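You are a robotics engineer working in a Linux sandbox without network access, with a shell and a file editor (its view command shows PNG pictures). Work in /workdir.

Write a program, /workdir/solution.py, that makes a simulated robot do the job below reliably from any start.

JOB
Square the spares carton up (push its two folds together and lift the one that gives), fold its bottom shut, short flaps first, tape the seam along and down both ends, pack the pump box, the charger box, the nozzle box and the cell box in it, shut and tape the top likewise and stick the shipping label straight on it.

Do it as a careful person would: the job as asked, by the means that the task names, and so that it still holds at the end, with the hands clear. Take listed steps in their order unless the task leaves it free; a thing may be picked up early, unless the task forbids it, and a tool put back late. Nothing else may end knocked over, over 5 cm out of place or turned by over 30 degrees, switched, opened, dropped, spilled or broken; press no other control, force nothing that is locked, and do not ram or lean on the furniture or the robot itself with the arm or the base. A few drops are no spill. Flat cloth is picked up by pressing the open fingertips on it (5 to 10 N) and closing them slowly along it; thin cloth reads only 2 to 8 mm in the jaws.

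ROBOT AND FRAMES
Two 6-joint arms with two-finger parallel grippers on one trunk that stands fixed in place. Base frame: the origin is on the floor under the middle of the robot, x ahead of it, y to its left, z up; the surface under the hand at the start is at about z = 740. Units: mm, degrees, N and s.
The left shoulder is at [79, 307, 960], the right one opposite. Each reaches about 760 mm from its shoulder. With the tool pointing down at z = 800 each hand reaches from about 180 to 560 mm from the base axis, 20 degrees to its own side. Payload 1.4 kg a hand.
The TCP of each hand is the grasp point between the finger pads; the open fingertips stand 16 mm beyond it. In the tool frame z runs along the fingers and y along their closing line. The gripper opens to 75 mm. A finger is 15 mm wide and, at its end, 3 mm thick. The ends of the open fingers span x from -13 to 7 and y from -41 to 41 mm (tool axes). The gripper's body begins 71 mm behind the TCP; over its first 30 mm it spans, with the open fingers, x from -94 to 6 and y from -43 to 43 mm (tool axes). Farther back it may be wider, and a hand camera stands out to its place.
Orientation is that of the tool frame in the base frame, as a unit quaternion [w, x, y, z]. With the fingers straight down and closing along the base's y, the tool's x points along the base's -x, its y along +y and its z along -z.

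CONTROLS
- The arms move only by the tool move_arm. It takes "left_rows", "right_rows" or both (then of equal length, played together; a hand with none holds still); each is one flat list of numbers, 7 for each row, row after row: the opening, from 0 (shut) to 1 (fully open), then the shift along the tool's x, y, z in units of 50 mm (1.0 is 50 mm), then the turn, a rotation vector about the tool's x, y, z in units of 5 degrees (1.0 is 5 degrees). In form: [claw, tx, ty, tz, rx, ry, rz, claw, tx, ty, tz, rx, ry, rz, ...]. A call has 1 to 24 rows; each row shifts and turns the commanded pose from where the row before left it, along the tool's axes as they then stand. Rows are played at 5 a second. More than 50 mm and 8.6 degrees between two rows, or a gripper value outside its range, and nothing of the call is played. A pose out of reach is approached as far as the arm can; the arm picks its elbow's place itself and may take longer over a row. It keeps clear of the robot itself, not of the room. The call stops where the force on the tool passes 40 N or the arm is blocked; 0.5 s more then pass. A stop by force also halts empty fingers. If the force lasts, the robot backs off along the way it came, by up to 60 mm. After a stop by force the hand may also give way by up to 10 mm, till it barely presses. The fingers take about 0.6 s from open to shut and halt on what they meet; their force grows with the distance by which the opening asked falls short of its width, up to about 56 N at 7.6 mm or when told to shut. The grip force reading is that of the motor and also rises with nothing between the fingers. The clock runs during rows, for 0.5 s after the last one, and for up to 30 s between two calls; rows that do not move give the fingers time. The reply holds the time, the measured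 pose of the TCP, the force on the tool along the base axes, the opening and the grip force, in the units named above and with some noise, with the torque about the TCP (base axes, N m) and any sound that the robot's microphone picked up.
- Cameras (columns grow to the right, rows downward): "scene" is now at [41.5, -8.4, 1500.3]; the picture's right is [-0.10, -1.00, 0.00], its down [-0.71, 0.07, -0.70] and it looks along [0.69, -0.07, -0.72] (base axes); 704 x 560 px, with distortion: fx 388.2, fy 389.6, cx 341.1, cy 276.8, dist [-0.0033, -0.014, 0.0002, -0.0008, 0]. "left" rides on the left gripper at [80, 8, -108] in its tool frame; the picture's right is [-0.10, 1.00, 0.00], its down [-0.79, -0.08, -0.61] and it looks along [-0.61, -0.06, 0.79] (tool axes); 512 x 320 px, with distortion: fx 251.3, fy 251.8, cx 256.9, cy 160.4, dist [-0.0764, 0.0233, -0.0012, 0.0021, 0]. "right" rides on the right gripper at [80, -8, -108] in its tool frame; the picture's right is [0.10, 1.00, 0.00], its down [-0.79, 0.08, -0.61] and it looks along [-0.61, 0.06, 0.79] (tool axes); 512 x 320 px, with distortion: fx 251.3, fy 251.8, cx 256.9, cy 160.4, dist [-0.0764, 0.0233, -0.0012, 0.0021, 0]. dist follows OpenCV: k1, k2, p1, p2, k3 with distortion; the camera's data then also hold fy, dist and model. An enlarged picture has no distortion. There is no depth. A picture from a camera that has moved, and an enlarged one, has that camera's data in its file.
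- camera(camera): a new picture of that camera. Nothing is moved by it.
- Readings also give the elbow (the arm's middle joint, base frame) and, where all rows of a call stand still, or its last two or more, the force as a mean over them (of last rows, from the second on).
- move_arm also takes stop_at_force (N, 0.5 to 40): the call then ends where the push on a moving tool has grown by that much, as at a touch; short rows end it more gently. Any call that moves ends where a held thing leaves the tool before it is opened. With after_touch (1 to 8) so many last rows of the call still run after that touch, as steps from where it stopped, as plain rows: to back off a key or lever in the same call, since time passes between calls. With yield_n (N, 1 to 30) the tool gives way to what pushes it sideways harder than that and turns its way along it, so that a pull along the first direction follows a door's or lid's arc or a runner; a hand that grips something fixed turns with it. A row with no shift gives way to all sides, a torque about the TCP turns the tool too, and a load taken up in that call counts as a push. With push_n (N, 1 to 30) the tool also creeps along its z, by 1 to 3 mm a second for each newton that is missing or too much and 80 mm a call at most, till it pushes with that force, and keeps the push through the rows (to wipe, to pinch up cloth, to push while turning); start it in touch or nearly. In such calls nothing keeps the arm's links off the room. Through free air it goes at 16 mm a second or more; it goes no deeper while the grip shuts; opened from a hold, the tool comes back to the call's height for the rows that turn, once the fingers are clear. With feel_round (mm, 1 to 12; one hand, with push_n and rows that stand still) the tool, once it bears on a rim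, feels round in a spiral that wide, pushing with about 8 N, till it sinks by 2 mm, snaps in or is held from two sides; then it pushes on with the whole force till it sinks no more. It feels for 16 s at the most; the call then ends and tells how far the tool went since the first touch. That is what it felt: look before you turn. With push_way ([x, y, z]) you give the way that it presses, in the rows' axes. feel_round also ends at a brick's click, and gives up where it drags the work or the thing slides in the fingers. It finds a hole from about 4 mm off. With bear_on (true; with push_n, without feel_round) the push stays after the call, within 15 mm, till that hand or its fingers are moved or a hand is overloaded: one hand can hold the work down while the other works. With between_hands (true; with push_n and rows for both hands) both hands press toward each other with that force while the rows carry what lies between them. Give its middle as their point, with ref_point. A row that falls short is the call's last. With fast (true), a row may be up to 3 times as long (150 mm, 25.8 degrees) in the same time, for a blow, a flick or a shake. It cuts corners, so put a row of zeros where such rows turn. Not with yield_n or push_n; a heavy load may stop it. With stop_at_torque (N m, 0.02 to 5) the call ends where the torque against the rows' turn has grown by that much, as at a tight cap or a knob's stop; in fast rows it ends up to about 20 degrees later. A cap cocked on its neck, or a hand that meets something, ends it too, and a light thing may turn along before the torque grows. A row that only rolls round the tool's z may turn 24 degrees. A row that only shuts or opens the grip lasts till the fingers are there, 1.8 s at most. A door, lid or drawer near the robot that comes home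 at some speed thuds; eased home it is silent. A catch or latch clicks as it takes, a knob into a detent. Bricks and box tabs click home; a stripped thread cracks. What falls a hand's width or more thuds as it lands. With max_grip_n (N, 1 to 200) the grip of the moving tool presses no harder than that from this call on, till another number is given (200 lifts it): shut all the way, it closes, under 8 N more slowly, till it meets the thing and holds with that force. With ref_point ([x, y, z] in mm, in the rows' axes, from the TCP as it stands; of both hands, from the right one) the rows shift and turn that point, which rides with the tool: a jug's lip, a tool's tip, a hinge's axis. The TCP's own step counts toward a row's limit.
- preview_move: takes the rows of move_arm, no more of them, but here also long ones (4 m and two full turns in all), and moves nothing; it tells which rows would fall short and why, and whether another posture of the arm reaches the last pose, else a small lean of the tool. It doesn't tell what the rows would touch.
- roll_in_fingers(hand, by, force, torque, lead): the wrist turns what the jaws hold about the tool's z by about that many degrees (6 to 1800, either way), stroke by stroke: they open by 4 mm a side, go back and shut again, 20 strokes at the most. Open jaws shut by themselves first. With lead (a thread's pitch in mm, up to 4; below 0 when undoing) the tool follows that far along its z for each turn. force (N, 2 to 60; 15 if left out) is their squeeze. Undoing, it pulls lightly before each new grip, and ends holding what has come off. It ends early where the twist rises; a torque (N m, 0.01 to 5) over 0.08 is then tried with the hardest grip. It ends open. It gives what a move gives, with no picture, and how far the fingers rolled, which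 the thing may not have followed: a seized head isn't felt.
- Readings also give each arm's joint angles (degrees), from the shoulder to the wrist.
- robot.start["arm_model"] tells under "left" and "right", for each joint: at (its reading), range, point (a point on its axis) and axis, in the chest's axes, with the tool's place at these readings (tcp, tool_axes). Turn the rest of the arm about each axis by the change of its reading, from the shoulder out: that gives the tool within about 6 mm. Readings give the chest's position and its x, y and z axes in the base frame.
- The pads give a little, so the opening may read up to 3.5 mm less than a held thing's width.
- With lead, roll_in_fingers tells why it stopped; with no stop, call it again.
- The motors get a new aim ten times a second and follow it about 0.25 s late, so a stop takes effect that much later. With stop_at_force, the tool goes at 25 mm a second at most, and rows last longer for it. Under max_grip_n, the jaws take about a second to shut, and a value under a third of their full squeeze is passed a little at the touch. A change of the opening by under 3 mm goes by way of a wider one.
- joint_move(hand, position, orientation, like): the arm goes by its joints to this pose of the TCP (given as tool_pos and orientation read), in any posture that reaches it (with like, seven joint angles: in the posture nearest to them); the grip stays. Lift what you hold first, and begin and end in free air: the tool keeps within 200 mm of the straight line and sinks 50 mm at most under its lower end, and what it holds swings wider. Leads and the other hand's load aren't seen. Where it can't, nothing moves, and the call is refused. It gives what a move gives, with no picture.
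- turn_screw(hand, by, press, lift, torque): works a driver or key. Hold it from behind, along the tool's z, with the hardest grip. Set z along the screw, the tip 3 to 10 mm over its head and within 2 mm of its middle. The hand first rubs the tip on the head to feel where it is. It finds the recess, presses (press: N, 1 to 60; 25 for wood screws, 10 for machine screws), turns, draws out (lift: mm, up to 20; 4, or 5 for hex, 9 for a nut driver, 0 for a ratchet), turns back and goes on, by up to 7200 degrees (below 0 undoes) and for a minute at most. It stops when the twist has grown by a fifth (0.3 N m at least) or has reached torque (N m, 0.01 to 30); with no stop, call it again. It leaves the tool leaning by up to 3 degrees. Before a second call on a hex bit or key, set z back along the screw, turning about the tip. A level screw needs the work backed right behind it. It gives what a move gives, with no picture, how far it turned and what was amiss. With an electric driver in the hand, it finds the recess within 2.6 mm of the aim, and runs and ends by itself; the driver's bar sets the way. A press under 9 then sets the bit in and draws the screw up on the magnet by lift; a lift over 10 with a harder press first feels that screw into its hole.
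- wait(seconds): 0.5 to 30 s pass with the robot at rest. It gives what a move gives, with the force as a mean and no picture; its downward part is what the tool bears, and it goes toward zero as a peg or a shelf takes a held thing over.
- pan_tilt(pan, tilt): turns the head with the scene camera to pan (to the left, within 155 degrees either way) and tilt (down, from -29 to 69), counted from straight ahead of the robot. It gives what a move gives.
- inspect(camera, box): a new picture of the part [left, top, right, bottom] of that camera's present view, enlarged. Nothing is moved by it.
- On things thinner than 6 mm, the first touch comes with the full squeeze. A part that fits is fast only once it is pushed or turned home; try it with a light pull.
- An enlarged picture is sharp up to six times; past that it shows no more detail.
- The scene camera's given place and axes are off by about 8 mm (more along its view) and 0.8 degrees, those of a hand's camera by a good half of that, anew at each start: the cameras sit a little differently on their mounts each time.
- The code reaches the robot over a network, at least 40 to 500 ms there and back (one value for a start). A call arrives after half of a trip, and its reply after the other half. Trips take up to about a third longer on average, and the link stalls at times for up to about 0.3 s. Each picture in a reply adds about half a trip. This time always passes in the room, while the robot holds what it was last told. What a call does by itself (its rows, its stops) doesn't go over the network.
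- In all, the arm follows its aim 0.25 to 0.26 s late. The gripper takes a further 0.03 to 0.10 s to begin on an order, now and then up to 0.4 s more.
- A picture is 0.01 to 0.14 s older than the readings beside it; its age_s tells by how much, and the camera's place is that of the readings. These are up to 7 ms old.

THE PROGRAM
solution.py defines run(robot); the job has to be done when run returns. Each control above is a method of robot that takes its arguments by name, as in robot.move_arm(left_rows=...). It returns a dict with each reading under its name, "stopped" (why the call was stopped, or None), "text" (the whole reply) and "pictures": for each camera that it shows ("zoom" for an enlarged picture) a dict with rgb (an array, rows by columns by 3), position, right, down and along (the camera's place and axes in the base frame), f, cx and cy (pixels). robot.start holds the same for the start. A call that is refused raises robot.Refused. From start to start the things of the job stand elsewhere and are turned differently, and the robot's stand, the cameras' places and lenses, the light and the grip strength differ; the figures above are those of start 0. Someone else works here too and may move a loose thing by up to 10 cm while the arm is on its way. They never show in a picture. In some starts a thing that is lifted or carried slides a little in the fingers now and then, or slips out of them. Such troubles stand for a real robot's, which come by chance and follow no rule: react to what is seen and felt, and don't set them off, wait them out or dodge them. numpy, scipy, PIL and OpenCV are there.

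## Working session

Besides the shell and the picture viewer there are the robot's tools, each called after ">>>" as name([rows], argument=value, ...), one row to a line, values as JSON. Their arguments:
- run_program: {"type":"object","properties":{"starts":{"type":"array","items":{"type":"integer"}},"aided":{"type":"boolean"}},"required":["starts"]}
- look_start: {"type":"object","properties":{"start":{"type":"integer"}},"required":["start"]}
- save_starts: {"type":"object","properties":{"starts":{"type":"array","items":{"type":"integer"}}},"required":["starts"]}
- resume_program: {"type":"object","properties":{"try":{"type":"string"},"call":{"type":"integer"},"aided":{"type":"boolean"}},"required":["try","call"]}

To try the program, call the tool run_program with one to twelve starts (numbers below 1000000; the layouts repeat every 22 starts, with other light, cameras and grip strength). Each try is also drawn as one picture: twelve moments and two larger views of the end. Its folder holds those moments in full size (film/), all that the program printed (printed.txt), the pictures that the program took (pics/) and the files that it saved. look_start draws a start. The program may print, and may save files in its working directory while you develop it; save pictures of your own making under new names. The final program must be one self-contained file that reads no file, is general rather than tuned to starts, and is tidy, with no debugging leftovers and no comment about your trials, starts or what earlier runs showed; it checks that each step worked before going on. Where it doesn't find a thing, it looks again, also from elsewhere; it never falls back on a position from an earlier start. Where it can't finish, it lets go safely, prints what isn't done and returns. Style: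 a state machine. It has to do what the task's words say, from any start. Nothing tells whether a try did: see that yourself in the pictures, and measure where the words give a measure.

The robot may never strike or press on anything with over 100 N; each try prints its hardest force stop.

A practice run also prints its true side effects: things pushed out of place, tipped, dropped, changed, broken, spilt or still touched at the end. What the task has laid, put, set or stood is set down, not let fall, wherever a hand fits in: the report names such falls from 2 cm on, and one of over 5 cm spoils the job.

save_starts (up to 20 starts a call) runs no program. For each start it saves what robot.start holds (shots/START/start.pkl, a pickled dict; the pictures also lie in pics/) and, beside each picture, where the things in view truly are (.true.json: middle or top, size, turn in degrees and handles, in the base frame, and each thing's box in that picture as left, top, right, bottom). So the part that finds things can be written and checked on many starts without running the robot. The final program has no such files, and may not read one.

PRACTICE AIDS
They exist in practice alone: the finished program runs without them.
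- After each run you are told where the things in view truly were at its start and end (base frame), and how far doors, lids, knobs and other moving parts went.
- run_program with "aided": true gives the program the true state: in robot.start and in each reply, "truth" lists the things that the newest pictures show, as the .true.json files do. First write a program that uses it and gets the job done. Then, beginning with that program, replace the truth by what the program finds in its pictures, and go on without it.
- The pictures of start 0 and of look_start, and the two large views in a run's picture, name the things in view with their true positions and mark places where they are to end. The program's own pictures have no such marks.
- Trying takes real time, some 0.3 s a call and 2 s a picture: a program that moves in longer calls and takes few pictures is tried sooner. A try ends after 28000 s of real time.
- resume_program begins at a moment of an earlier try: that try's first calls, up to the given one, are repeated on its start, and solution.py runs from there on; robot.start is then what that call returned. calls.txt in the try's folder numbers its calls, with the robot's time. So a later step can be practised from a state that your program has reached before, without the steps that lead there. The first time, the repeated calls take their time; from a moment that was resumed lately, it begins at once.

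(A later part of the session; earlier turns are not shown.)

```bash
cd /workdir; sed -n 1,400p src/6_job.py
```

```text
# ---------------------------------------------------------------------------------------------- the job

PARKED = vec(-75, -25, 140, 0, 90, 0)  # both arms stand aside like this, out of the head camera's way
TABLE = Block(vec(600, 0, TABLE_Z - 40), EYE, vec(430, 1200, 40))
NO_FORCE = np.zeros(3)
ROOMY = 6.0  # a plan that costs more than this is not tried
CARRY_YAW, TAPING_YAW = 2.0, 33.0  # how the carton is turned for lifting it, and for taping it
MOST_VISITS = 20

# Where each box goes: how far across the carton, on what height, and how far the hand leans to get it there.
LANES = {"pump": (0, 0, 0), "charger": (49.5, 0, 17), "nozzle": (-48, 0, -17), "cell": (0, 34, 0)}

# The roller's way over the carton: its place along the seam and above the top, the gun's forward tilt,
# and the roller's push along the seam and upward.
UP_THE_END = [(-160, -50, -25, 0, 0), (-136, -50, -25, 5.5, 0), (-136, -28, -25, 5.5, 0), (-136, -6, -25, 5.5, 0)]
ON_TO_THE_TOP = [(-135, 6, -25, 3, 0), (-129, 19, -20, 1, 0), (-114, 19, -10, 0, 0), (-110, 12.5, 0, 0, -8),
                 (-80, 12.5, 0, 1, -8), (-50, 12.5, 0, 1, -8)]
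ALONG_THE_TOP = [(-15, 12.5, 0, 1, -8), (20, 12.5, 5, 1, -8), (55, 12.5, 15, 1, -8), (88, 12.5, 30, 1, -7.5),
                 (113, 12.5, 44, 1, -7)]
DOWN_THE_END = [(134, 10, 49, 1, -3), (144, -4, 52, 0, -1), (144, -15, 53, 0, 0), (136, -15, 53, -5, -0.5),
                (136, -32, 53, -5, -1), (136, -50, 53, -5, -1), (136, -50, 45, -4, 0), (137, -50, 35, -3, 0),
                (140, -50, 25, -2, 0)]
OFF_THE_END = [(150, -44, 30, 0, 0), (170, 0, 30, 0, 0), (160, 60, 20, 0, 0)]


class Job:
    """The state machine: each state does one step and names the next."""

    def __init__(self, robot):
        self.body = Body(robot)
        self.left, self.right = self.body.arms
        self.eyes = Eyes(self.body)
        self.carton = self.gun_home = self.label = self.leaflet = self.spot = None
        self.lying = {}  # the gun and the boxes, as long as they lie on the table
        self.packed = {}
        self.grips = dict.fromkeys(self.body.arms)
        self.bottom_taped = False
        self.visits = Counter()

    def run(self):
        state = self.survey
        while state:
            state = self.step(state)

    def step(self, state):
        """Runs one state. After trouble the hands come clear and the state looks and tries again."""
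        name = state.__name__
        self.visits[name] += 1
        if self.visits[name] > MOST_VISITS:
            return self.give_up
        try:
            return state()
        except Trouble as trouble:
            print(f"{name}: {trouble}")
            self.come_clear()
            return self.square if name in ("pop_open", "raise_walls") else state

    def give_up(self):
        print("not done")

    def come_clear(self):
        """Takes the push off, draws the hands back and parks them."""
        busy = [arm for arm in self.body.arms if np.abs(arm.told - PARKED).max() > 8]
        for arm in busy:
            self.body.reset(arm)
        for arm in busy:
            try:
                back = UP - arm.pose()[1][:, 2]
                self.body.move({arm: arm.bearing(arm.line(arm.read, arm.shifted(arm.read, back * 30)))}, pace=10.0)
                self.park(arm)
            except Trouble as trouble:
                print(f"the {arm.name} arm did not come clear: {trouble}")

    # ---- the room, and getting about in it

    def room(self, but=None):
        """Everything that stands about, apart from the carton and from the thing named."""
        blocks = [TABLE] + leaflet_blocks(*self.leaflet) + [feeder_block(self.label)]
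        for name, thing in self.lying.items():
            if name != but:
                blocks += thing.blocks() if name == "gun" else [thing]
        return blocks

    def travel(self, arm, goal, but=None, pace=40.0):
        """Takes one arm to goal through free air."""
        other = self.body.other(arm)
        blocks = self.room(but) + self.carton.blocks()
        way = arm.route(goal, blocks, other.balls()[0])
        if way is None:
            raise Trouble(f"no way for the {arm.name} arm")
        self.body.move({arm: arm.bearing(way)}, pace=pace if arm.load is NO_LOAD else 25.0)

    def park(self, *arms):
        for arm in arms or self.body.arms:
            if np.abs(arm.told - PARKED).max() > 8:
                self.travel(arm, PARKED)

    def backed_off(self, arm, q, away, blocks, opening=None):
        """The roomiest posture a little way back from a touch."""
        back = -arm.pose(q)[1][:, 2]
        shifts = [unit(way) * far for way in (away, away + back, away + UP, away + back + UP, 3 * away + back)
                  for far in (18, 30, 45)]
        choices = np.array([arm.shifted(q, shift) for shift in shifts])
        return choices[np.argmin(arm.cost(choices, choices, blocks, opening=opening)
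                                 + np.exp(-np.array(shifts) @ away / 6) * 3)]

    def pair(self, what, left, right, left_choices=None, right_choices=None, swivel=(24, 24)):
        """Plans both hands' touches so that they keep clear of each other; whichever first is better."""
        jobs = {self.left: (left, left_choices, swivel[0]), self.right: (right, right_choices, swivel[1])}
        best = None
        for first, second in (self.body.arms, self.body.arms[::-1]):
            touches, choices, turn_limit = jobs[first]
            plans = {first: first.plan(touches, choices, swivel=turn_limit)}
            others = [thinned(first.balls(q, touch.opening)[0]) for q, touch in zip(plans[first].free, touches)]
            touches, choices, turn_limit = jobs[second]
            plans[second] = second.plan(touches, choices, others, turn_limit)
            if best is None or total_cost(plans) < total_cost(best):
                best = plans
            if total_cost(best) < 1:
                break
        self.note(what, best)
        return best

    def note(self, what, plans):
        pass

    def engage(self, plans, touches, away=()):
        """Brings the hands to just short of their first touch, then on to it."""
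        if total_cost(plans) > ROOMY:
            raise Trouble("no room for the hands")
        for arm, plan in plans.items():
            touch = touches[arm][0]
            arm.opening = arm.width = touch.opening
            way = away[arm] if arm in away else -touch.into
            self.travel(arm, self.backed_off(arm, plan.free[0], way, touch.blocks, touch.opening))
        self.body.move({arm: plan.free[0] for arm, plan in plans.items()}, pace=8.0)

    def play(self, plans, what, pace=8.0):
        for k in range(len(next(iter(plans.values())).free)):
            self.body.move({arm: plan.pressing[k] for arm, plan in plans.items()}, pace=pace)
            self.trace(what, k)

    def let_go(self, away):
        """Takes the push off and backs each hand off, in the direction given for it."""
        self.body.move({arm: arm.read for arm in away}, pace=10.0, settle=1)
        blocks = self.room() + self.carton.blocks()
        self.body.move({arm: self.backed_off(arm, arm.told, way, blocks) for arm, way in away.items()}, pace=10.0)

    def feel_table(self, postures):
        """Sets the fingertips on the table, lifts them a hair and tells how far off each arm's height is."""
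        down = {}
        for arm, q in postures.items():
            place, axes = arm.pose(q)
            down[arm] = arm.shifted(q, UP * (TABLE_Z + 2 - (place + axes @ FINGERTIP)[2]))
        self.body.move({arm: arm.shifted(q, UP * 10) for arm, q in down.items()}, pace=10.0, settle=0)
        self.body.move({arm: q + arm.give(q, arm.pose(q)[0], -UP * 2.5) for arm, q in down.items()}, pace=3.0)
        level = {arm: float(np.clip(arm.tip()[2] - TABLE_Z - 2, -6, 4)) for arm in down}
        self.trace("table", *level.values())
        self.body.move({arm: arm.shifted(q, UP * (level[arm] + 2)) for arm, q in down.items()}, pace=6.0)
        return {arm: offset + 2 for arm, offset in level.items()}

    # ---- the states

    def survey(self):
        self.body.move({arm: arm.told for arm in self.body.arms}, settle=0)
        for arm in self.body.arms:
            self.body.reset(arm)
        self.eyes.calibrate()
        self.leaflet, self.label, self.lying, self.carton = self.eyes.survey()
        self.gun_home = self.lying["gun"]
        self.spot = self.work_spot()
        return self.square

    def work_spot(self):
        """Where the carton is to stand: short of the leaflet, between the boxes and the gun."""
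        x = np.clip(420, self.leaflet[0] - 235, self.leaflet[0] - 195)
        for y in range(-150, -330, -10):
            ring = Carton(x, y, TAPING_YAW, True).blocks()
            corners = np.vstack([box_corners(self.lying[name]) for name in BOX_SIZES])
            if gaps_to_blocks(np.column_stack([corners, 0 * corners[:, 0]]), ring).min() > 25 \
                    and y + 100 < corners[:, 1].min():
                break
        return vec(x, y)

    def pop_open(self):
        """Pushes the two folds together and lifts the right one until the creases give."""
        tube = self.carton
        inward = {self.left: -tube.along, self.right: tube.along}
        room = self.room()[1:] + [TABLE._replace(centre=TABLE.centre - UP * 2)]

        def touches(angle, squeeze, aside):
            fold = tube.foot + tube.along * (HALF_LENGTH - 1) + tube.ahead * aside - UP
            lifted = tube.bent(angle).on_wall(-1, 168)[0] + tube.ahead * aside + UP * 1
            line = unit(fold - lifted)
            hold = -tube.along * squeeze * (line @ tube.along) - UP * np.clip(squeeze / 5 - 2, 0, 3)
            return {self.left: Touch(fold, -tube.along, hold, room, how=ANYHOW),
                    self.right: Touch(lifted, tube.along, line * squeeze, room, how=ANYHOW)}

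        def plan_at(aside):
            plans = {}
            for arm, way in inward.items():
                leans = itertools.product((22, 28, 33), range(-10, 46, 5), (1, -1))
                choices = [tool_axes(turn(tube.along, -forward) @ (way * math.tan(math.radians(lean)) - UP),
                                     tube.along * sign) for lean, forward, sign in leans]
                first = touches(0, 22, aside)[arm]
                run_up = first._replace(point=first.point - way * 24)
                plans[arm] = arm.plan([run_up, first, touches(60, 3, aside)[arm]], np.array(choices), swivel=0)
            return total_cost(plans) + abs(aside) / 100, aside, plans

        _, aside, plans = min(map(plan_at, (0, -18, 18, -36, 36)), key=lambda option: option[0])
        self.note("pop", plans)
        if total_cost(plans) > 2 * ROOMY:
            raise Trouble("no room for the hands at the folds")

        def posture(angle, squeeze):
            return {arm: arm.touching(touch._replace(point=touch.point + UP * level[arm]), plans[arm].axes[0])[1]
                    for arm, touch in touches(angle, squeeze, aside).items()}

        level = dict.fromkeys(plans, 0.0)
        beside = {arm: arm.shifted(q, -inward[arm] * 24) for arm, q in posture(0.0, 0.0).items()}
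        for arm, q in beside.items():
            arm.opening = 0.0
            self.travel(arm, arm.shifted(q, UP * 40))
        level = self.feel_table(beside)
        self.body.move(posture(0.0, 0.0), pace=5.0, settle=0)
        self.body.move(posture(0.0, 8.0), pace=6.0)
        hardest = min(27.0, 18.0 + 3 * self.visits["pop_open"])
        for angle in range(0, 55, 6):
            squeeze = hardest - max(0, angle - 12) / 5
            self.body.move(posture(angle, squeeze), pace=10.0, jolts=0)
            felt = self.right.push(self.right.tip()) @ unit(self.left.tip() - self.right.tip())
            self.trace("pop", angle, squeeze, felt)
            if felt < 0.6 * squeeze:
                break
        self.body.move(posture(angle + 15, 3.0), pace=12.0)
        self.trace("pop", angle)
        self.body.wait(4)
        self.body.move(posture(20, 0.0), pace=10.0)
        self.carton = tube.bent(20)
        self.body.move({arm: arm.shifted(arm.told, UP * 25 - inward[arm] * 35) for arm in plans}, pace=10.0)
        self.park()
        return self.square

    def raise_walls(self):
        """The left finger is a stop at the walls' foot; the edge of the right one pushes the top fold toward it."""
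        tube, room = self.carton, self.room()
        angles = np.linspace(tube.angle - 4, 112, 9)
        foot = tube.foot + tube.along * (HALF_LENGTH + 1) + UP * 2
        options = []
        for forward in (0, 15, 30, 45):
            touches, choices = {self.left: [], self.right: []}, []
            for angle in angles:
                bent = tube.bent(angle)
                fold = bent.on_wall(-1, 2 * HALF_WIDTH + CARD / 2)[0]
                push = turn(tube.ahead, max(-23, 8 - 0.42 * angle)) @ tube.along
                down = turn(push, -forward) @ np.cross(push, tube.ahead)
                tip = fold + down * np.clip(fold[2] - TABLE_Z - 12, 8, 28) - push * 6
                force = push * (2.5 if angle < 60 else 1.8)
                touches[self.left].append(Touch(foot, -tube.along, -tube.along * 2 - UP * 2.5, room + bent.blocks()))
                touches[self.right].append(Touch(tip, np.zeros(3), force, room, how=ANYHOW))
                choices.append(tool_axes(down, np.cross(down, push))[None])
            options.append((self.right.plan(touches[self.right], choices).cost + forward / 200, touches, choices))
        _, touches, choices = min(options, key=lambda option: option[0])
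        plans = self.pair("raise", touches[self.left], touches[self.right], None, choices, swivel=(0, 24))
        self.engage(plans, touches, {self.right: UP * 0.5 - tube.along})
        self.play(plans, "raise")
        self.body.wait(6)
        self.body.move({arm: plan.free[:2:-1] for arm, plan in plans.items()}, pace=10.0)
        self.carton = tube.bent(60)
        self.let_go({self.left: tube.along, self.right: UP * 0.5 - tube.along})
        self.park()
        return self.square

    def square(self):
        """Bends the walls far past square and holds them there, so that they spring back to square."""
        tube = self.carton = self.eyes.tube(self.carton)
        if tube.angle < 7:
            return self.pop_open
        if tube.angle < 48:
            return self.raise_walls
        if abs(tube.angle - 90) < 4.5 or tube.shut:
            return self.stand
        angles = np.linspace(tube.angle, 135, 2 + int((135 - tube.angle) / 14))
        room, touches = self.room(), {self.left: [], self.right: []}
        for angle, share in zip(angles, np.linspace(0, 1, len(angles))):
            bent = Tube(*(tube.foot - tube.along * 50 * share)[:2], tube.yaw * (1 - share / 2), angle)
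            (low, into_left), (high, into_right) = bent.on_wall(1, 80), bent.on_wall(-1, 158)
            force = unit(low - high) * 4.0 * min(1, 0.2 + share * 2)
            touches[self.left].append(Touch(low, into_left, -force, room + bent.blocks()))
            touches[self.right].append(Touch(high, into_right, force, room + bent.blocks()))
        for arm in touches:
            touches[arm].append(touches[arm][-1]._replace(force=touches[arm][-1].force * 2.5))
        plans = self.pair("square", touches[self.left], touches[self.right])
        self.engage(plans, touches)
        self.play(plans, "square")
        self.body.wait(6)
        back = max(0, int(np.searchsorted(angles, 85)) - 1)
        self.body.move({arm: plan.free[back:][::-1] for arm, plan in plans.items()}, pace=8.0)
        self.carton = Tube(*bent.foot[:2], bent.yaw, 90)
        self.let_go({self.left: tube.along, self.right: -tube.along})
        self.park()
        return self.square

    def plan_carry(self, start, end, rolls, ends):
        """Holds the carton by its end walls and moves it from start to end, rolling it about its length.

        start and end are (middle, yaw); ends tells how far it reaches below and above its middle at roll 0.
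        The left hand's open fingertips turn it; the right hand's shut ones are the pivot.
        """
        count = 2 + int(max(abs(rolls[1] - rolls[0]) / 15, abs(end[1] - start[1]) / 12))
        poses = [(start[0], start[1], rolls[0])]
        for share in np.linspace(0, 1, count):
            roll = rolls[0] + (rolls[1] - rolls[0]) * share
            c, s = cos_sin(roll)
            middle = start[0] + (end[0] - start[0]) * share
            middle[2] = TABLE_Z + max(ends[0] * c, -ends[1] * c) + (HALF_WIDTH + CARD / 2) * abs(s) + 20
            poses.append((middle, start[1] + (end[1] - start[1]) * share, roll))
        poses.append((end[0] - UP * 3, end[1], rolls[1]))
        spins = [across + off for across in (90, 270) for off in range(-45, 46, 15)]
        spin, tilt = np.array(list(itertools.product(spins, range(-40, 41, 8)))).T
        room, touches, choices = self.room(), {self.left: [], self.right: []}, []
        for middle, yaw, roll in poses:
            axes = yawed(yaw) @ turn(LEFT, roll)
            hull = Block(middle + axes[:, 2] * (ends[1] - ends[0]) / 2, axes,
                         vec(HALF_WIDTH, HALF_LENGTH, sum(ends) / 2) + CARD / 2)
            for arm, opening in ((self.left, 72.0), (self.right, 0.0)):
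                into = -axes[:, 1] * arm.side
                touches[arm].append(Touch(middle - into * hull.half[1], into, into * 6.5 + UP * 0.6, room + [hull],
                                          opening, how=GRIPPING))
            choices.append(axes @ turn(LEFT, spin) @ turn(UP, tilt) @ tool_axes(-LEFT, UP))
        return self.pair("carry", touches[self.left], touches[self.right], choices, swivel=(8, 24)), touches

    def carry(self, plans, touches, result):
        self.engage(plans, touches)
        for k in range(len(touches[self.left])):
            self.body.move({arm: plan.pressing[k] for arm, plan in plans.items()}, pace=10.0)
            self.trace("carry", k)
            if not getattr(self,'mock',0) and not 215 < np.linalg.norm(self.left.tip() - self.right.tip()) < 285:
                raise Trouble("the carton is not between the hands")
        self.carton = result
        self.body.move({arm: plan.free[-1] for arm, plan in plans.items()}, pace=8.0)
        self.let_go({arm: result.along * arm.side for arm in plans})
        self.park()

    def stand(self):
        """Rolls the lying carton's near end up."""
        tube = self.carton
        result = Carton(*self.spot, CARRY_YAW, not tube.shut)
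        self.carry(*self.plan_carry((tube.middle(), tube.yaw), (result.centre, result.yaw), (-90, 0),
                                    (HALF_HEIGHT + FLAP * result.stilts, HALF_HEIGHT + FLAP)), result)
        return self.pack if tube.shut else self.fold_short

    def lay_down(self):
        """Rolls the taped bottom away from the robot, which is half of turning the carton over."""
        carton = self.carton = self.eyes.carton(self.carton)
        if abs(carton.yaw - CARRY_YAW) > 8:
            self.swivel_carton(CARRY_YAW)
            return self.lay_down
        result = Tube(*self.spot, CARRY_YAW, 90, shut=True)
        self.carry(*self.plan_carry((carton.centre, carton.yaw), (result.middle(), result.yaw), (0, 90),
                                    (HALF_HEIGHT + FLAP, HALF_HEIGHT)), result)
        return self.square

    def fold_pair(self, sides, up, moment, angles):
        """Folds two facing flaps inward together, so that their pushes cancel."""
        carton, room = self.carton, self.room()
        sides = dict(zip(self.body.arms, sides))
        best = None
        for aside in (0, 30, -30):
            touches = {arm: [] for arm in sides}
            for share in np.linspace(0, 1, 7):
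                bent = carton.folded(**{side: carton.flaps[side] + (angles - carton.flaps[side]) * share
                                        for side in sides.values()})
                for arm, side in sides.items():
                    point, into = bent.on_flap(side, up, aside)
                    force = into * moment / up * 1000 * min(1, 0.15 + share * 3)
                    touches[arm].append(Touch(point, into, force, room + bent.blocks()))
            plans = self.pair("fold", touches[self.left], touches[self.right])
            if best is None or total_cost(plans) < total_cost(best[0]):
                best = plans, touches
            if total_cost(plans) < 1:
                break
        plans, touches = best
        self.engage(plans, touches)
        self.play(plans, "fold")
        self.body.wait(5)
        self.body.move({arm: plan.free[:2:-1] for arm, plan in plans.items()}, pace=10.0)
        self.carton = carton.folded(**dict.fromkeys(sides.values(), angles * 0.6))
        self.let_go({arm: -touches[arm][3].into for arm in plans})
        self.park()

    def fold_short(self):
        carton = self.carton = self.eyes.carton(self.carton)
        if min(carton.flaps[side] for side in SHORT_FLAPS) < 45:
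            self.fold_pair(SHORT_FLAPS, 60, 0.22, 110)
            return self.fold_short
        return self.crease_short

    def crease_short(self):
        """Pinches a short flap against its wall, far past shut, so that it springs back to shut."""
```

```bash
cd /workdir; sed -n 400,761p src/6_job.py
```

```text
        """Pinches a short flap against its wall, far past shut, so that it springs back to shut."""
        carton = self.carton = self.eyes.carton(self.carton)
        springy = [(arm, side) for arm, side in zip(self.body.arms, SHORT_FLAPS) if carton.flaps[side] < 87]
        if not springy:
            return self.fold_long
        arm, side = springy[0]
        middle, out, half = carton.hinge(side)
        choices = []
        for lean, forward, sign in itertools.product((15, 20, 25, 30), range(-60, 61, 10), (1, -1)):
            c, s = cos_sin(lean)
            closing = -out * c + UP * s
            choices.append(tool_axes(turn(closing, forward) @ (-out * s - UP * c), closing * sign))
        first = min(carton.flaps[side], 85)
        stages = [(first, 58, 75), ((first + 107) / 2, 58, 70), (107, 55, 62), (125, 51, 50), (137, 47, 40),
                  (152, 42, 24)]
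        best = None
        for aside, sign in itertools.product((0, 25, 45), (1, -1)):
            touches = []
            for angle, up, opening in stages:
                bent = carton.folded(**{side: angle})
                blocks = self.room() + [block for block, name in zip(bent.blocks(), list(SIDES) * 2) if name != side]
                touches.append(Touch(bent.on_flap(side, up, aside)[0], -UP, -UP * 3, blocks, opening, sign, ANYHOW))
            plan = arm.plan(touches, np.array(choices[sign < 0::2]), swivel=0)
            if best is None or plan.cost + aside / 200 < best[0]:
                best = plan.cost + aside / 200, plan, touches
        _, plan, touches = best
        self.note("crease", {arm: plan})
        self.engage({arm: plan}, {arm: touches})
        for q, touch in zip(plan.pressing, touches):
            arm.opening = touch.opening
            self.body.move({arm: q}, pace=6.0)
            self.trace("crease", touch.opening)
        self.body.wait(6)
        for k in (3, 1):
            arm.opening = touches[k].opening
            self.body.move({arm: plan.free[k]}, pace=8.0)
        self.carton = carton.folded(**{side: 90})
        self.body.move({arm: arm.shifted(arm.told, -plan.axes[0][:, 2] * 50)})
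        self.park(arm)
        return self.crease_short

    def fold_long(self):
        """Turns the carton to where both hands have room for taping, and folds the long flaps."""
        carton = self.carton = self.eyes.carton(self.carton)
        if self.plan_taping(carton)[0] > 2:
            yaws = np.arange(22, 44, 2.5)
            costs = [min(self.plan_taping(carton.moved(*self.swivel_goal(), yaw))[0], 50) for yaw in yaws]
            best = yaws[1 + np.convolve(costs, (1, 2, 1), "valid").argmin()]
            if abs(best - carton.yaw) > 3:
                self.swivel_carton(best)
                return self.fold_long
        if min(carton.flaps[side] for side in LONG_FLAPS) < 38:
            self.fold_pair(LONG_FLAPS, 62, 0.45, 84)
            return self.fold_long
        return self.fetch_gun

    def swivel_goal(self):
        """As near its spot as the carton gets by being pushed lengthwise."""
        centre, along = self.carton.centre[:2], self.carton.along[:2]
        return centre + along * np.clip((self.spot - centre) @ along, -50, 50)

    def swivel_carton(self, yaw):
        """Turns the carton on the table by pushing its end walls near opposite corners."""
        carton, room, touches = self.carton, self.room(), {self.left: [], self.right: []}
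        shift, yaw = self.swivel_goal() - carton.centre[:2], yaw + math.copysign(3, yaw - carton.yaw)
        for share in np.linspace(0, 1, 4):
            moved = carton.moved(*(carton.centre[:2] + shift * share), carton.yaw + (yaw - carton.yaw) * share)
            for arm in touches:
                into = -moved.along * arm.side
                point = moved.centre - into * (HALF_LENGTH + CARD / 2) + UP * 22
                point -= moved.across * arm.side * math.copysign(52, yaw - carton.yaw)
                touches[arm].append(Touch(point, into, into * 0.3, room + moved.blocks()))
        plans = self.pair("swivel", touches[self.left], touches[self.right])
        self.engage(plans, touches)
        self.play(plans, "swivel")
        self.carton = moved
        self.let_go({arm: moved.along * arm.side for arm in plans})
        self.park()

    # ---- taking things up and putting them down

    def grip_cost(self, arm, name, thing, grip):
        """How tight it is to take or lay a thing there with that grip."""
        q = arm.joints(*grip.tool_pose(thing.centre, thing.axes))
        both = np.array([q, arm.shifted(q, UP * 50)])
        return arm.cost(both, both, self.room(name) + self.carton.blocks(), opening=grip.width + 26).max()

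    def take(self, arm, name, grip):
        thing = self.lying[name]
        q = arm.joints(*grip.tool_pose(thing.centre, thing.axes))
        arm.opening = arm.width = grip.width + 26
        self.travel(arm, arm.shifted(q, UP * 50))
        self.close_on(arm, name, grip, q)
        del self.lying[name]
        self.body.move({arm: arm.bearing(arm.shifted(q, UP * 25))}, pace=8.0)

    def close_on(self, arm, name, grip, q):
        opening = arm.opening
        self.body.trim(arm, q)
        self.body.grip(arm, 0.0, 200 if name == "gun" else 35)
        self.trace("grip", name, arm.width)
        if not -4.5 < arm.width - grip.width < 3:
            self.body.grip(arm, opening)
            raise Trouble(f"the {name} is not between the fingers")
        self.grips[arm], arm.load = grip, grip.load

    def release(self, arm, play):
        width = self.grips[arm].width
        self.grips[arm], arm.load = None, NO_LOAD
        self.body.grip(arm, width + play)

    def lay(self, arm, name, thing):
        q = arm.joints(*self.grips[arm].tool_pose(thing.centre, thing.axes))
        self.travel(arm, arm.shifted(q, UP * 25))
        self.trace("load", name)
        self.body.move({arm: [arm.bearing(q), arm.shifted(q, -UP * 3)]}, pace=5.0)
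        self.release(arm, 26)
        self.lying[name] = thing
        self.body.move({arm: arm.shifted(q, UP * 50)})

    # ---- packing

    def pack(self):
        """Puts the next box into the carton; the left hand brings it nearer first if need be."""
        name = next((name for name in BOX_SIZES if name not in self.packed), None)
        if name is None:
            return self.fold_short
        if name == "cell" and self.pump_is_off():
            return self.centre_pump
        self.carton = self.eyes.carton(self.carton)
        box = self.lying[name] = self.eyes.box(name, self.lying[name])
        grips = self.packing_grips(name)
        grip = min(grips, key=lambda grip: self.grip_cost(self.right, name, box, grip))
        if self.grip_cost(self.right, name, box, grip) > 2:
            self.bring_nearer(name, grips)
            return self.pack
        self.take(self.right, name, grip)
        place = self.lane(name)
        way = self.way_in(grip, place)[1]
        self.travel(self.right, way[0])
        self.body.move({self.right: self.right.bearing(way[:-1])}, pace=12.0, settle=0)
        self.set_in(name, place, way)
        return self.centre_pump if name == "pump" else self.pack

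    def packing_grips(self, name):
        return [box_grip(name, 0, side, 22 if name == "pump" else 14) for side in (1, -1)]

    def lane(self, name):
        """A box's pose at the moment when it is let go in the carton."""
        across, height, lean = LANES[name]
        axes, half = turn(self.carton.along, -lean) @ self.carton.axes @ yawed(90), BOX_SIZES[name] / 2
        centre = self.carton.centre + self.carton.across * across
        centre[2] = TABLE_Z + 2 * CARD + height + np.abs(axes[2]) @ half
        return Block(centre, axes, half)

    def way_in(self, grip, place):
        """The roomiest way down between the flaps to a box's place, which may be reached either way round."""
        arm, blocks, options = self.right, self.room() + self.carton.blocks(), []
        outward = np.cross(place.centre - arm.base, UP)
        heights = np.linspace(self.carton.top[2] + FLAP + 45 - place.centre[2], 0, 9)
        heights[-2] = 14
        for end_for_end, lean in itertools.product((0, 180), (0, 12, 24)):
            axes = turn(outward, lean * np.clip(heights / heights[0] * 2 - 1, 0, 1)) @ place.axes @ yawed(end_for_end)
            way = arm.joints(*grip.tool_pose(place.centre + heights[:, None] * UP, axes))
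            options.append((arm.cost(way[:-1], way[:-1], blocks, opening=grip.width).max() + lean / 100, way))
        cost, way = min(options, key=lambda option: option[0])
        self.note("in", {arm: Plan(way, way, arm.pose(way)[1], cost)})
        if cost > ROOMY:
            raise Trouble("no way into the carton")
        return cost, way

    def set_in(self, name, place, way):
        """Sets the box down from just above its place, and draws the hand out."""
        arm = self.right
        self.body.trim(arm, way[-2])
        self.body.move({arm: arm.shifted(arm.told, -UP * 16)}, pace=5.0)
        self.trace("set", name)
        self.release(arm, 9)
        self.packed[name] = place
        self.body.move({arm: way[-2::-1]}, pace=12.0, settle=0)
        self.park(arm)

    def pump_is_off(self):
        """Looks whether the pump box, the longest, lies outside the sweep of both short flaps."""
        self.carton = self.eyes.carton(self.carton)
        pump = self.packed["pump"] = self.eyes.packed_box("pump", self.packed["pump"], self.carton)
        reach = np.abs((box_corners(pump) - self.carton.centre) @ self.carton.along).max()
        self.trace("pump", (pump.centre - self.carton.centre) @ self.carton.axes, heading(pump.axes[:, 0]) - self.carton.yaw, reach)
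        return reach > 56

    def centre_pump(self):
        if not self.pump_is_off():
            return self.pack
        arm, pump, goal, grip = self.right, self.packed["pump"], self.lane("pump"), self.packing_grips("pump")[0]
        way = self.way_in(grip, pump)[1]
        arm.opening = arm.width = grip.width + 18
        self.travel(arm, way[0])
        self.body.move({arm: way[:-1]}, pace=12.0, settle=0)
        self.close_on(arm, "pump", grip, way[-1])
        place, axes = arm.pose()
        twist = wrap(heading(goal.axes[:, 0]) - heading(pump.axes[:, 0]), 180)
        above = arm.joints(place + (goal.centre - pump.centre) * (1, 1, 0) + UP * 14, yawed(twist) @ axes)
        self.body.move({arm: arm.bearing(arm.shifted(arm.read, UP * 14))}, pace=5.0, settle=0)
        way[-2] = above
        self.set_in("pump", goal, way)
        return self.centre_pump

    def bring_nearer(self, name, packing_grips):
        """The left hand lays a box where the right one can take it."""
        left, box = self.left, self.lying[name]
        near_edge, blocks = self.leaflet[0] - 354, self.room(name)[1:] + self.carton.blocks()
        places = []
        for x, y, yaw in itertools.product(range(60, 300, 30), range(150, 390, 30), range(0, 180, 30)):
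            place = box_block(name, near_edge + x, self.carton.centre[1] + y, yaw)
            gap = gaps_to_blocks(placed(string_of_balls(-AHEAD * 35, AHEAD * 35, 3, 25), place.centre, place.axes),
                                 blocks).min()
            if gap > 15 and np.linalg.norm((place.centre - self.right.base)[:2]) < 520:
                cost = min(self.grip_cost(self.right, name, place, grip) for grip in packing_grips)
                places.append((cost + math.exp(-gap / 15), place))
        grips = [box_grip(name, lean, side, 18) for lean in range(-45, 46, 15) for side in (1, -1)]
        grips = sorted((self.grip_cost(left, name, box, grip) + abs(grip.axes[0, 2]) / 3, k, grip)
                       for k, grip in enumerate(grips))
        options = [(taking + there + self.grip_cost(left, name, turned, grip), grip, turned)
                   for taking, _, grip in grips[:4] for there, place in sorted(places, key=lambda p: p[0])[:15]
                   for turned in (place, place._replace(axes=place.axes @ yawed(180)))]
        cost, grip, place = min(options, key=lambda option: option[0], default=(1e6, None, None))
        self.note("ferry", {left: Plan(0, 0, [box.axes @ grip.axes, place.axes @ grip.axes], cost)})
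        if cost > ROOMY:
            raise Trouble(f"no way to bring the {name} box nearer")
        self.take(left, name, grip)
        self.lay(left, name, place)
        self.park(left)

    # ---- the tape gun

    def gun_cost(self, gun, grip):
        return self.grip_cost(self.right, "gun", gun, grip)

    def gun_rest(self):
        """A place near its own where the gun lies so that the hand can take it either way round."""
        home, room, options = self.gun_home, self.room("gun")[1:], []
        roll = home.centre + home.axes @ ROLL
        for dx, dy, yaw in itertools.product(range(-120, 21, 20), range(-20, 81, 25), range(30, 101, 10)):
            gun = Gun(*(roll + vec(dx, dy, 0) - yawed(yaw) @ ROLL)[:2], yaw)
            balls = placed(GUN_BALLS, gun.centre, gun.axes)
            gap = min(gaps_to_blocks(balls, room).min(), gaps_to_balls(balls, vec(*self.spot, TABLE_Z, 200)[None]).min())
            cost = self.gun_cost(gun, TAPING_GRIP) + math.exp(min(10, (15 - gap) / 15))
            options.append((cost + abs(yaw - home.yaw) / 400 - dx / 1000, gun))
        return min(options, key=lambda option: option[0])[1]

    def move_gun(self, goal):
        """Lifts the gun a little and lays it elsewhere."""
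        if self.grips[self.right] is None:
            gun = self.lying["gun"]
            self.take(self.right, "gun", min(CARRYING_GRIPS, key=lambda grip: self.gun_cost(gun, grip)
                                             + self.gun_cost(goal, grip)))
        self.lay(self.right, "gun", goal)
        self.park()

    def fetch_gun(self):
        """Takes the gun with the hand's camera toward the roll; it is turned first if the wrist can't do that."""
        if self.grips[self.right] is TAPING_GRIP:
            return self.tape
        if self.grips[self.right] is None:
            gun = self.lying["gun"] = self.eyes.gun(self.lying["gun"])
            if self.gun_cost(gun, TAPING_GRIP) < 1.5:
                self.take(self.right, "gun", TAPING_GRIP)
                return self.tape
        self.move_gun(self.gun_rest())
        return self.fetch_gun

    def tape(self):
        """The left hand holds the flaps shut while the roller goes up one end, along the seam and down the other."""
        left, right, body = self.left, self.right, self.body
        self.park(left)
        carton = self.carton = self.eyes.carton(self.carton)
        _, steps = self.plan_taping(carton)
        self.note("tape", {left: steps["hold"][1]})
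        self.note("anchor", {left: steps["anchor"][1]})
        touches, hold = steps["hold"]
        self.engage({left: hold}, {left: touches})
        for q, touch in zip(hold.pressing, touches):
            left.opening = touch.opening
            body.move({left: q}, pace=8.0)
        carton = self.carton = self.eyes.carton(carton.folded(far=90, near=90))
        if min(carton.flaps[side] for side in LONG_FLAPS) < 78:
            raise Trouble("the long flaps are not held shut")
        first = self.roller_path(carton, UP_THE_END[:1])[0][0]
        self.travel(right, first)
        body.trim(right, first)
        offset = right.pose(right.told)[0] - right.pose(right.bearing(first))[0]
        offset += carton.across * ((carton.top - self.eyes.roller()) @ carton.across)

        def roll(stations):
            free, pressing = self.roller_path(carton, stations, offset)
            for q in right.bearing(free) + pressing - free:
                body.sounds = ""
                body.move({right: q}, pace=8.0, settle=1)
                self.trace("roll")

        roll(UP_THE_END + ON_TO_THE_TOP)
        left.opening = FULL_OPENING
        self.let_go({left: UP})
        touches, anchor = steps["anchor"]
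        self.engage({left: anchor}, {left: touches})
        self.play({left: anchor}, "anchor")
        roll(ALONG_THE_TOP + DOWN_THE_END + OFF_THE_END)
        self.let_go({left: UP})
        return self.put_gun_down

    def put_gun_down(self):
        self.park(self.left)
        self.move_gun(self.gun_rest())
        return self.lay_down if self.carton.stilts else None

    def roller_path(self, carton, stations, offset=NO_FORCE):
        """The right arm's joints, without and with the push, that take the gun's roller through stations."""
        free, pressing = [], []
        for along, up, tilt, push_along, push_up in stations:
            axes = taping_axes(carton.along, tilt)
            roller = carton.top + carton.along * along + UP * up + offset
            free.append(self.right.joints(*TAPING_GRIP.tool_pose(roller - axes @ ROLLER, axes)))
            pressing.append(free[-1] + self.right.give(free[-1], roller, carton.along * push_along + UP * push_up))
        return np.array(free), np.array(pressing)

    def plan_taping(self, carton):
        """The cost of taping a carton that stands so, and the left hand's touches and plans for it."""
        shut = carton.folded(**dict.fromkeys(SIDES, 90))
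        room, held, self.right.load = self.room("gun"), self.right.load, TAPING_GRIP.load
        cost, swept = 0.0, {}
        for name, stations in (("hold", UP_THE_END + ON_TO_THE_TOP), ("anchor", ALONG_THE_TOP + DOWN_THE_END)):
            free, pressing = self.roller_path(carton, stations)
            cost += self.right.cost(free, pressing, room, opening=22).max()
            swept[name] = thinned(self.right.balls(free, 22)[0])
        self.right.load = held
        blocks = room + shut.blocks()
        hold = [Touch(carton.top + carton.along * 75 + UP * up, -UP, -UP * force, blocks, opening)
                for up, force, opening in ((60, 0, 75), (30, 7, 72), (0, 16, 62))]
        leans = itertools.product(range(-56, 57, 7), (-1, 1))
        choices = np.array([tool_axes(turn(carton.across, lean) @ -UP, carton.across * sign) for lean, sign in leans])
        steps = {"hold": (hold, self.left.plan(hold, choices, [swept["hold"]] * 3, swivel=0))}
        for along, across in ((72, 54), (80, 66)):
            point = carton.top + carton.along * along + carton.across * across
            anchor = [Touch(point, -UP, carton.along * 2 - UP * 17, blocks)]
            plan = self.left.plan(anchor, None, [swept["anchor"]])
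            if "anchor" not in steps or plan.cost + 0.3 < steps["anchor"][1].cost:
                steps["anchor"] = anchor, plan
        self.costs = cost, steps["hold"][1].cost, steps["anchor"][1].cost
        return cost + sum(plan.cost for _, plan in steps.values()), steps

    def trace(self, *words):
        pass


def total_cost(plans):
    return sum(plan.cost for plan in plans.values())


def box_corners(block):
    return block.centre + np.array(list(itertools.product((-1, 1), repeat=3))) * block.half @ block.axes.T
```

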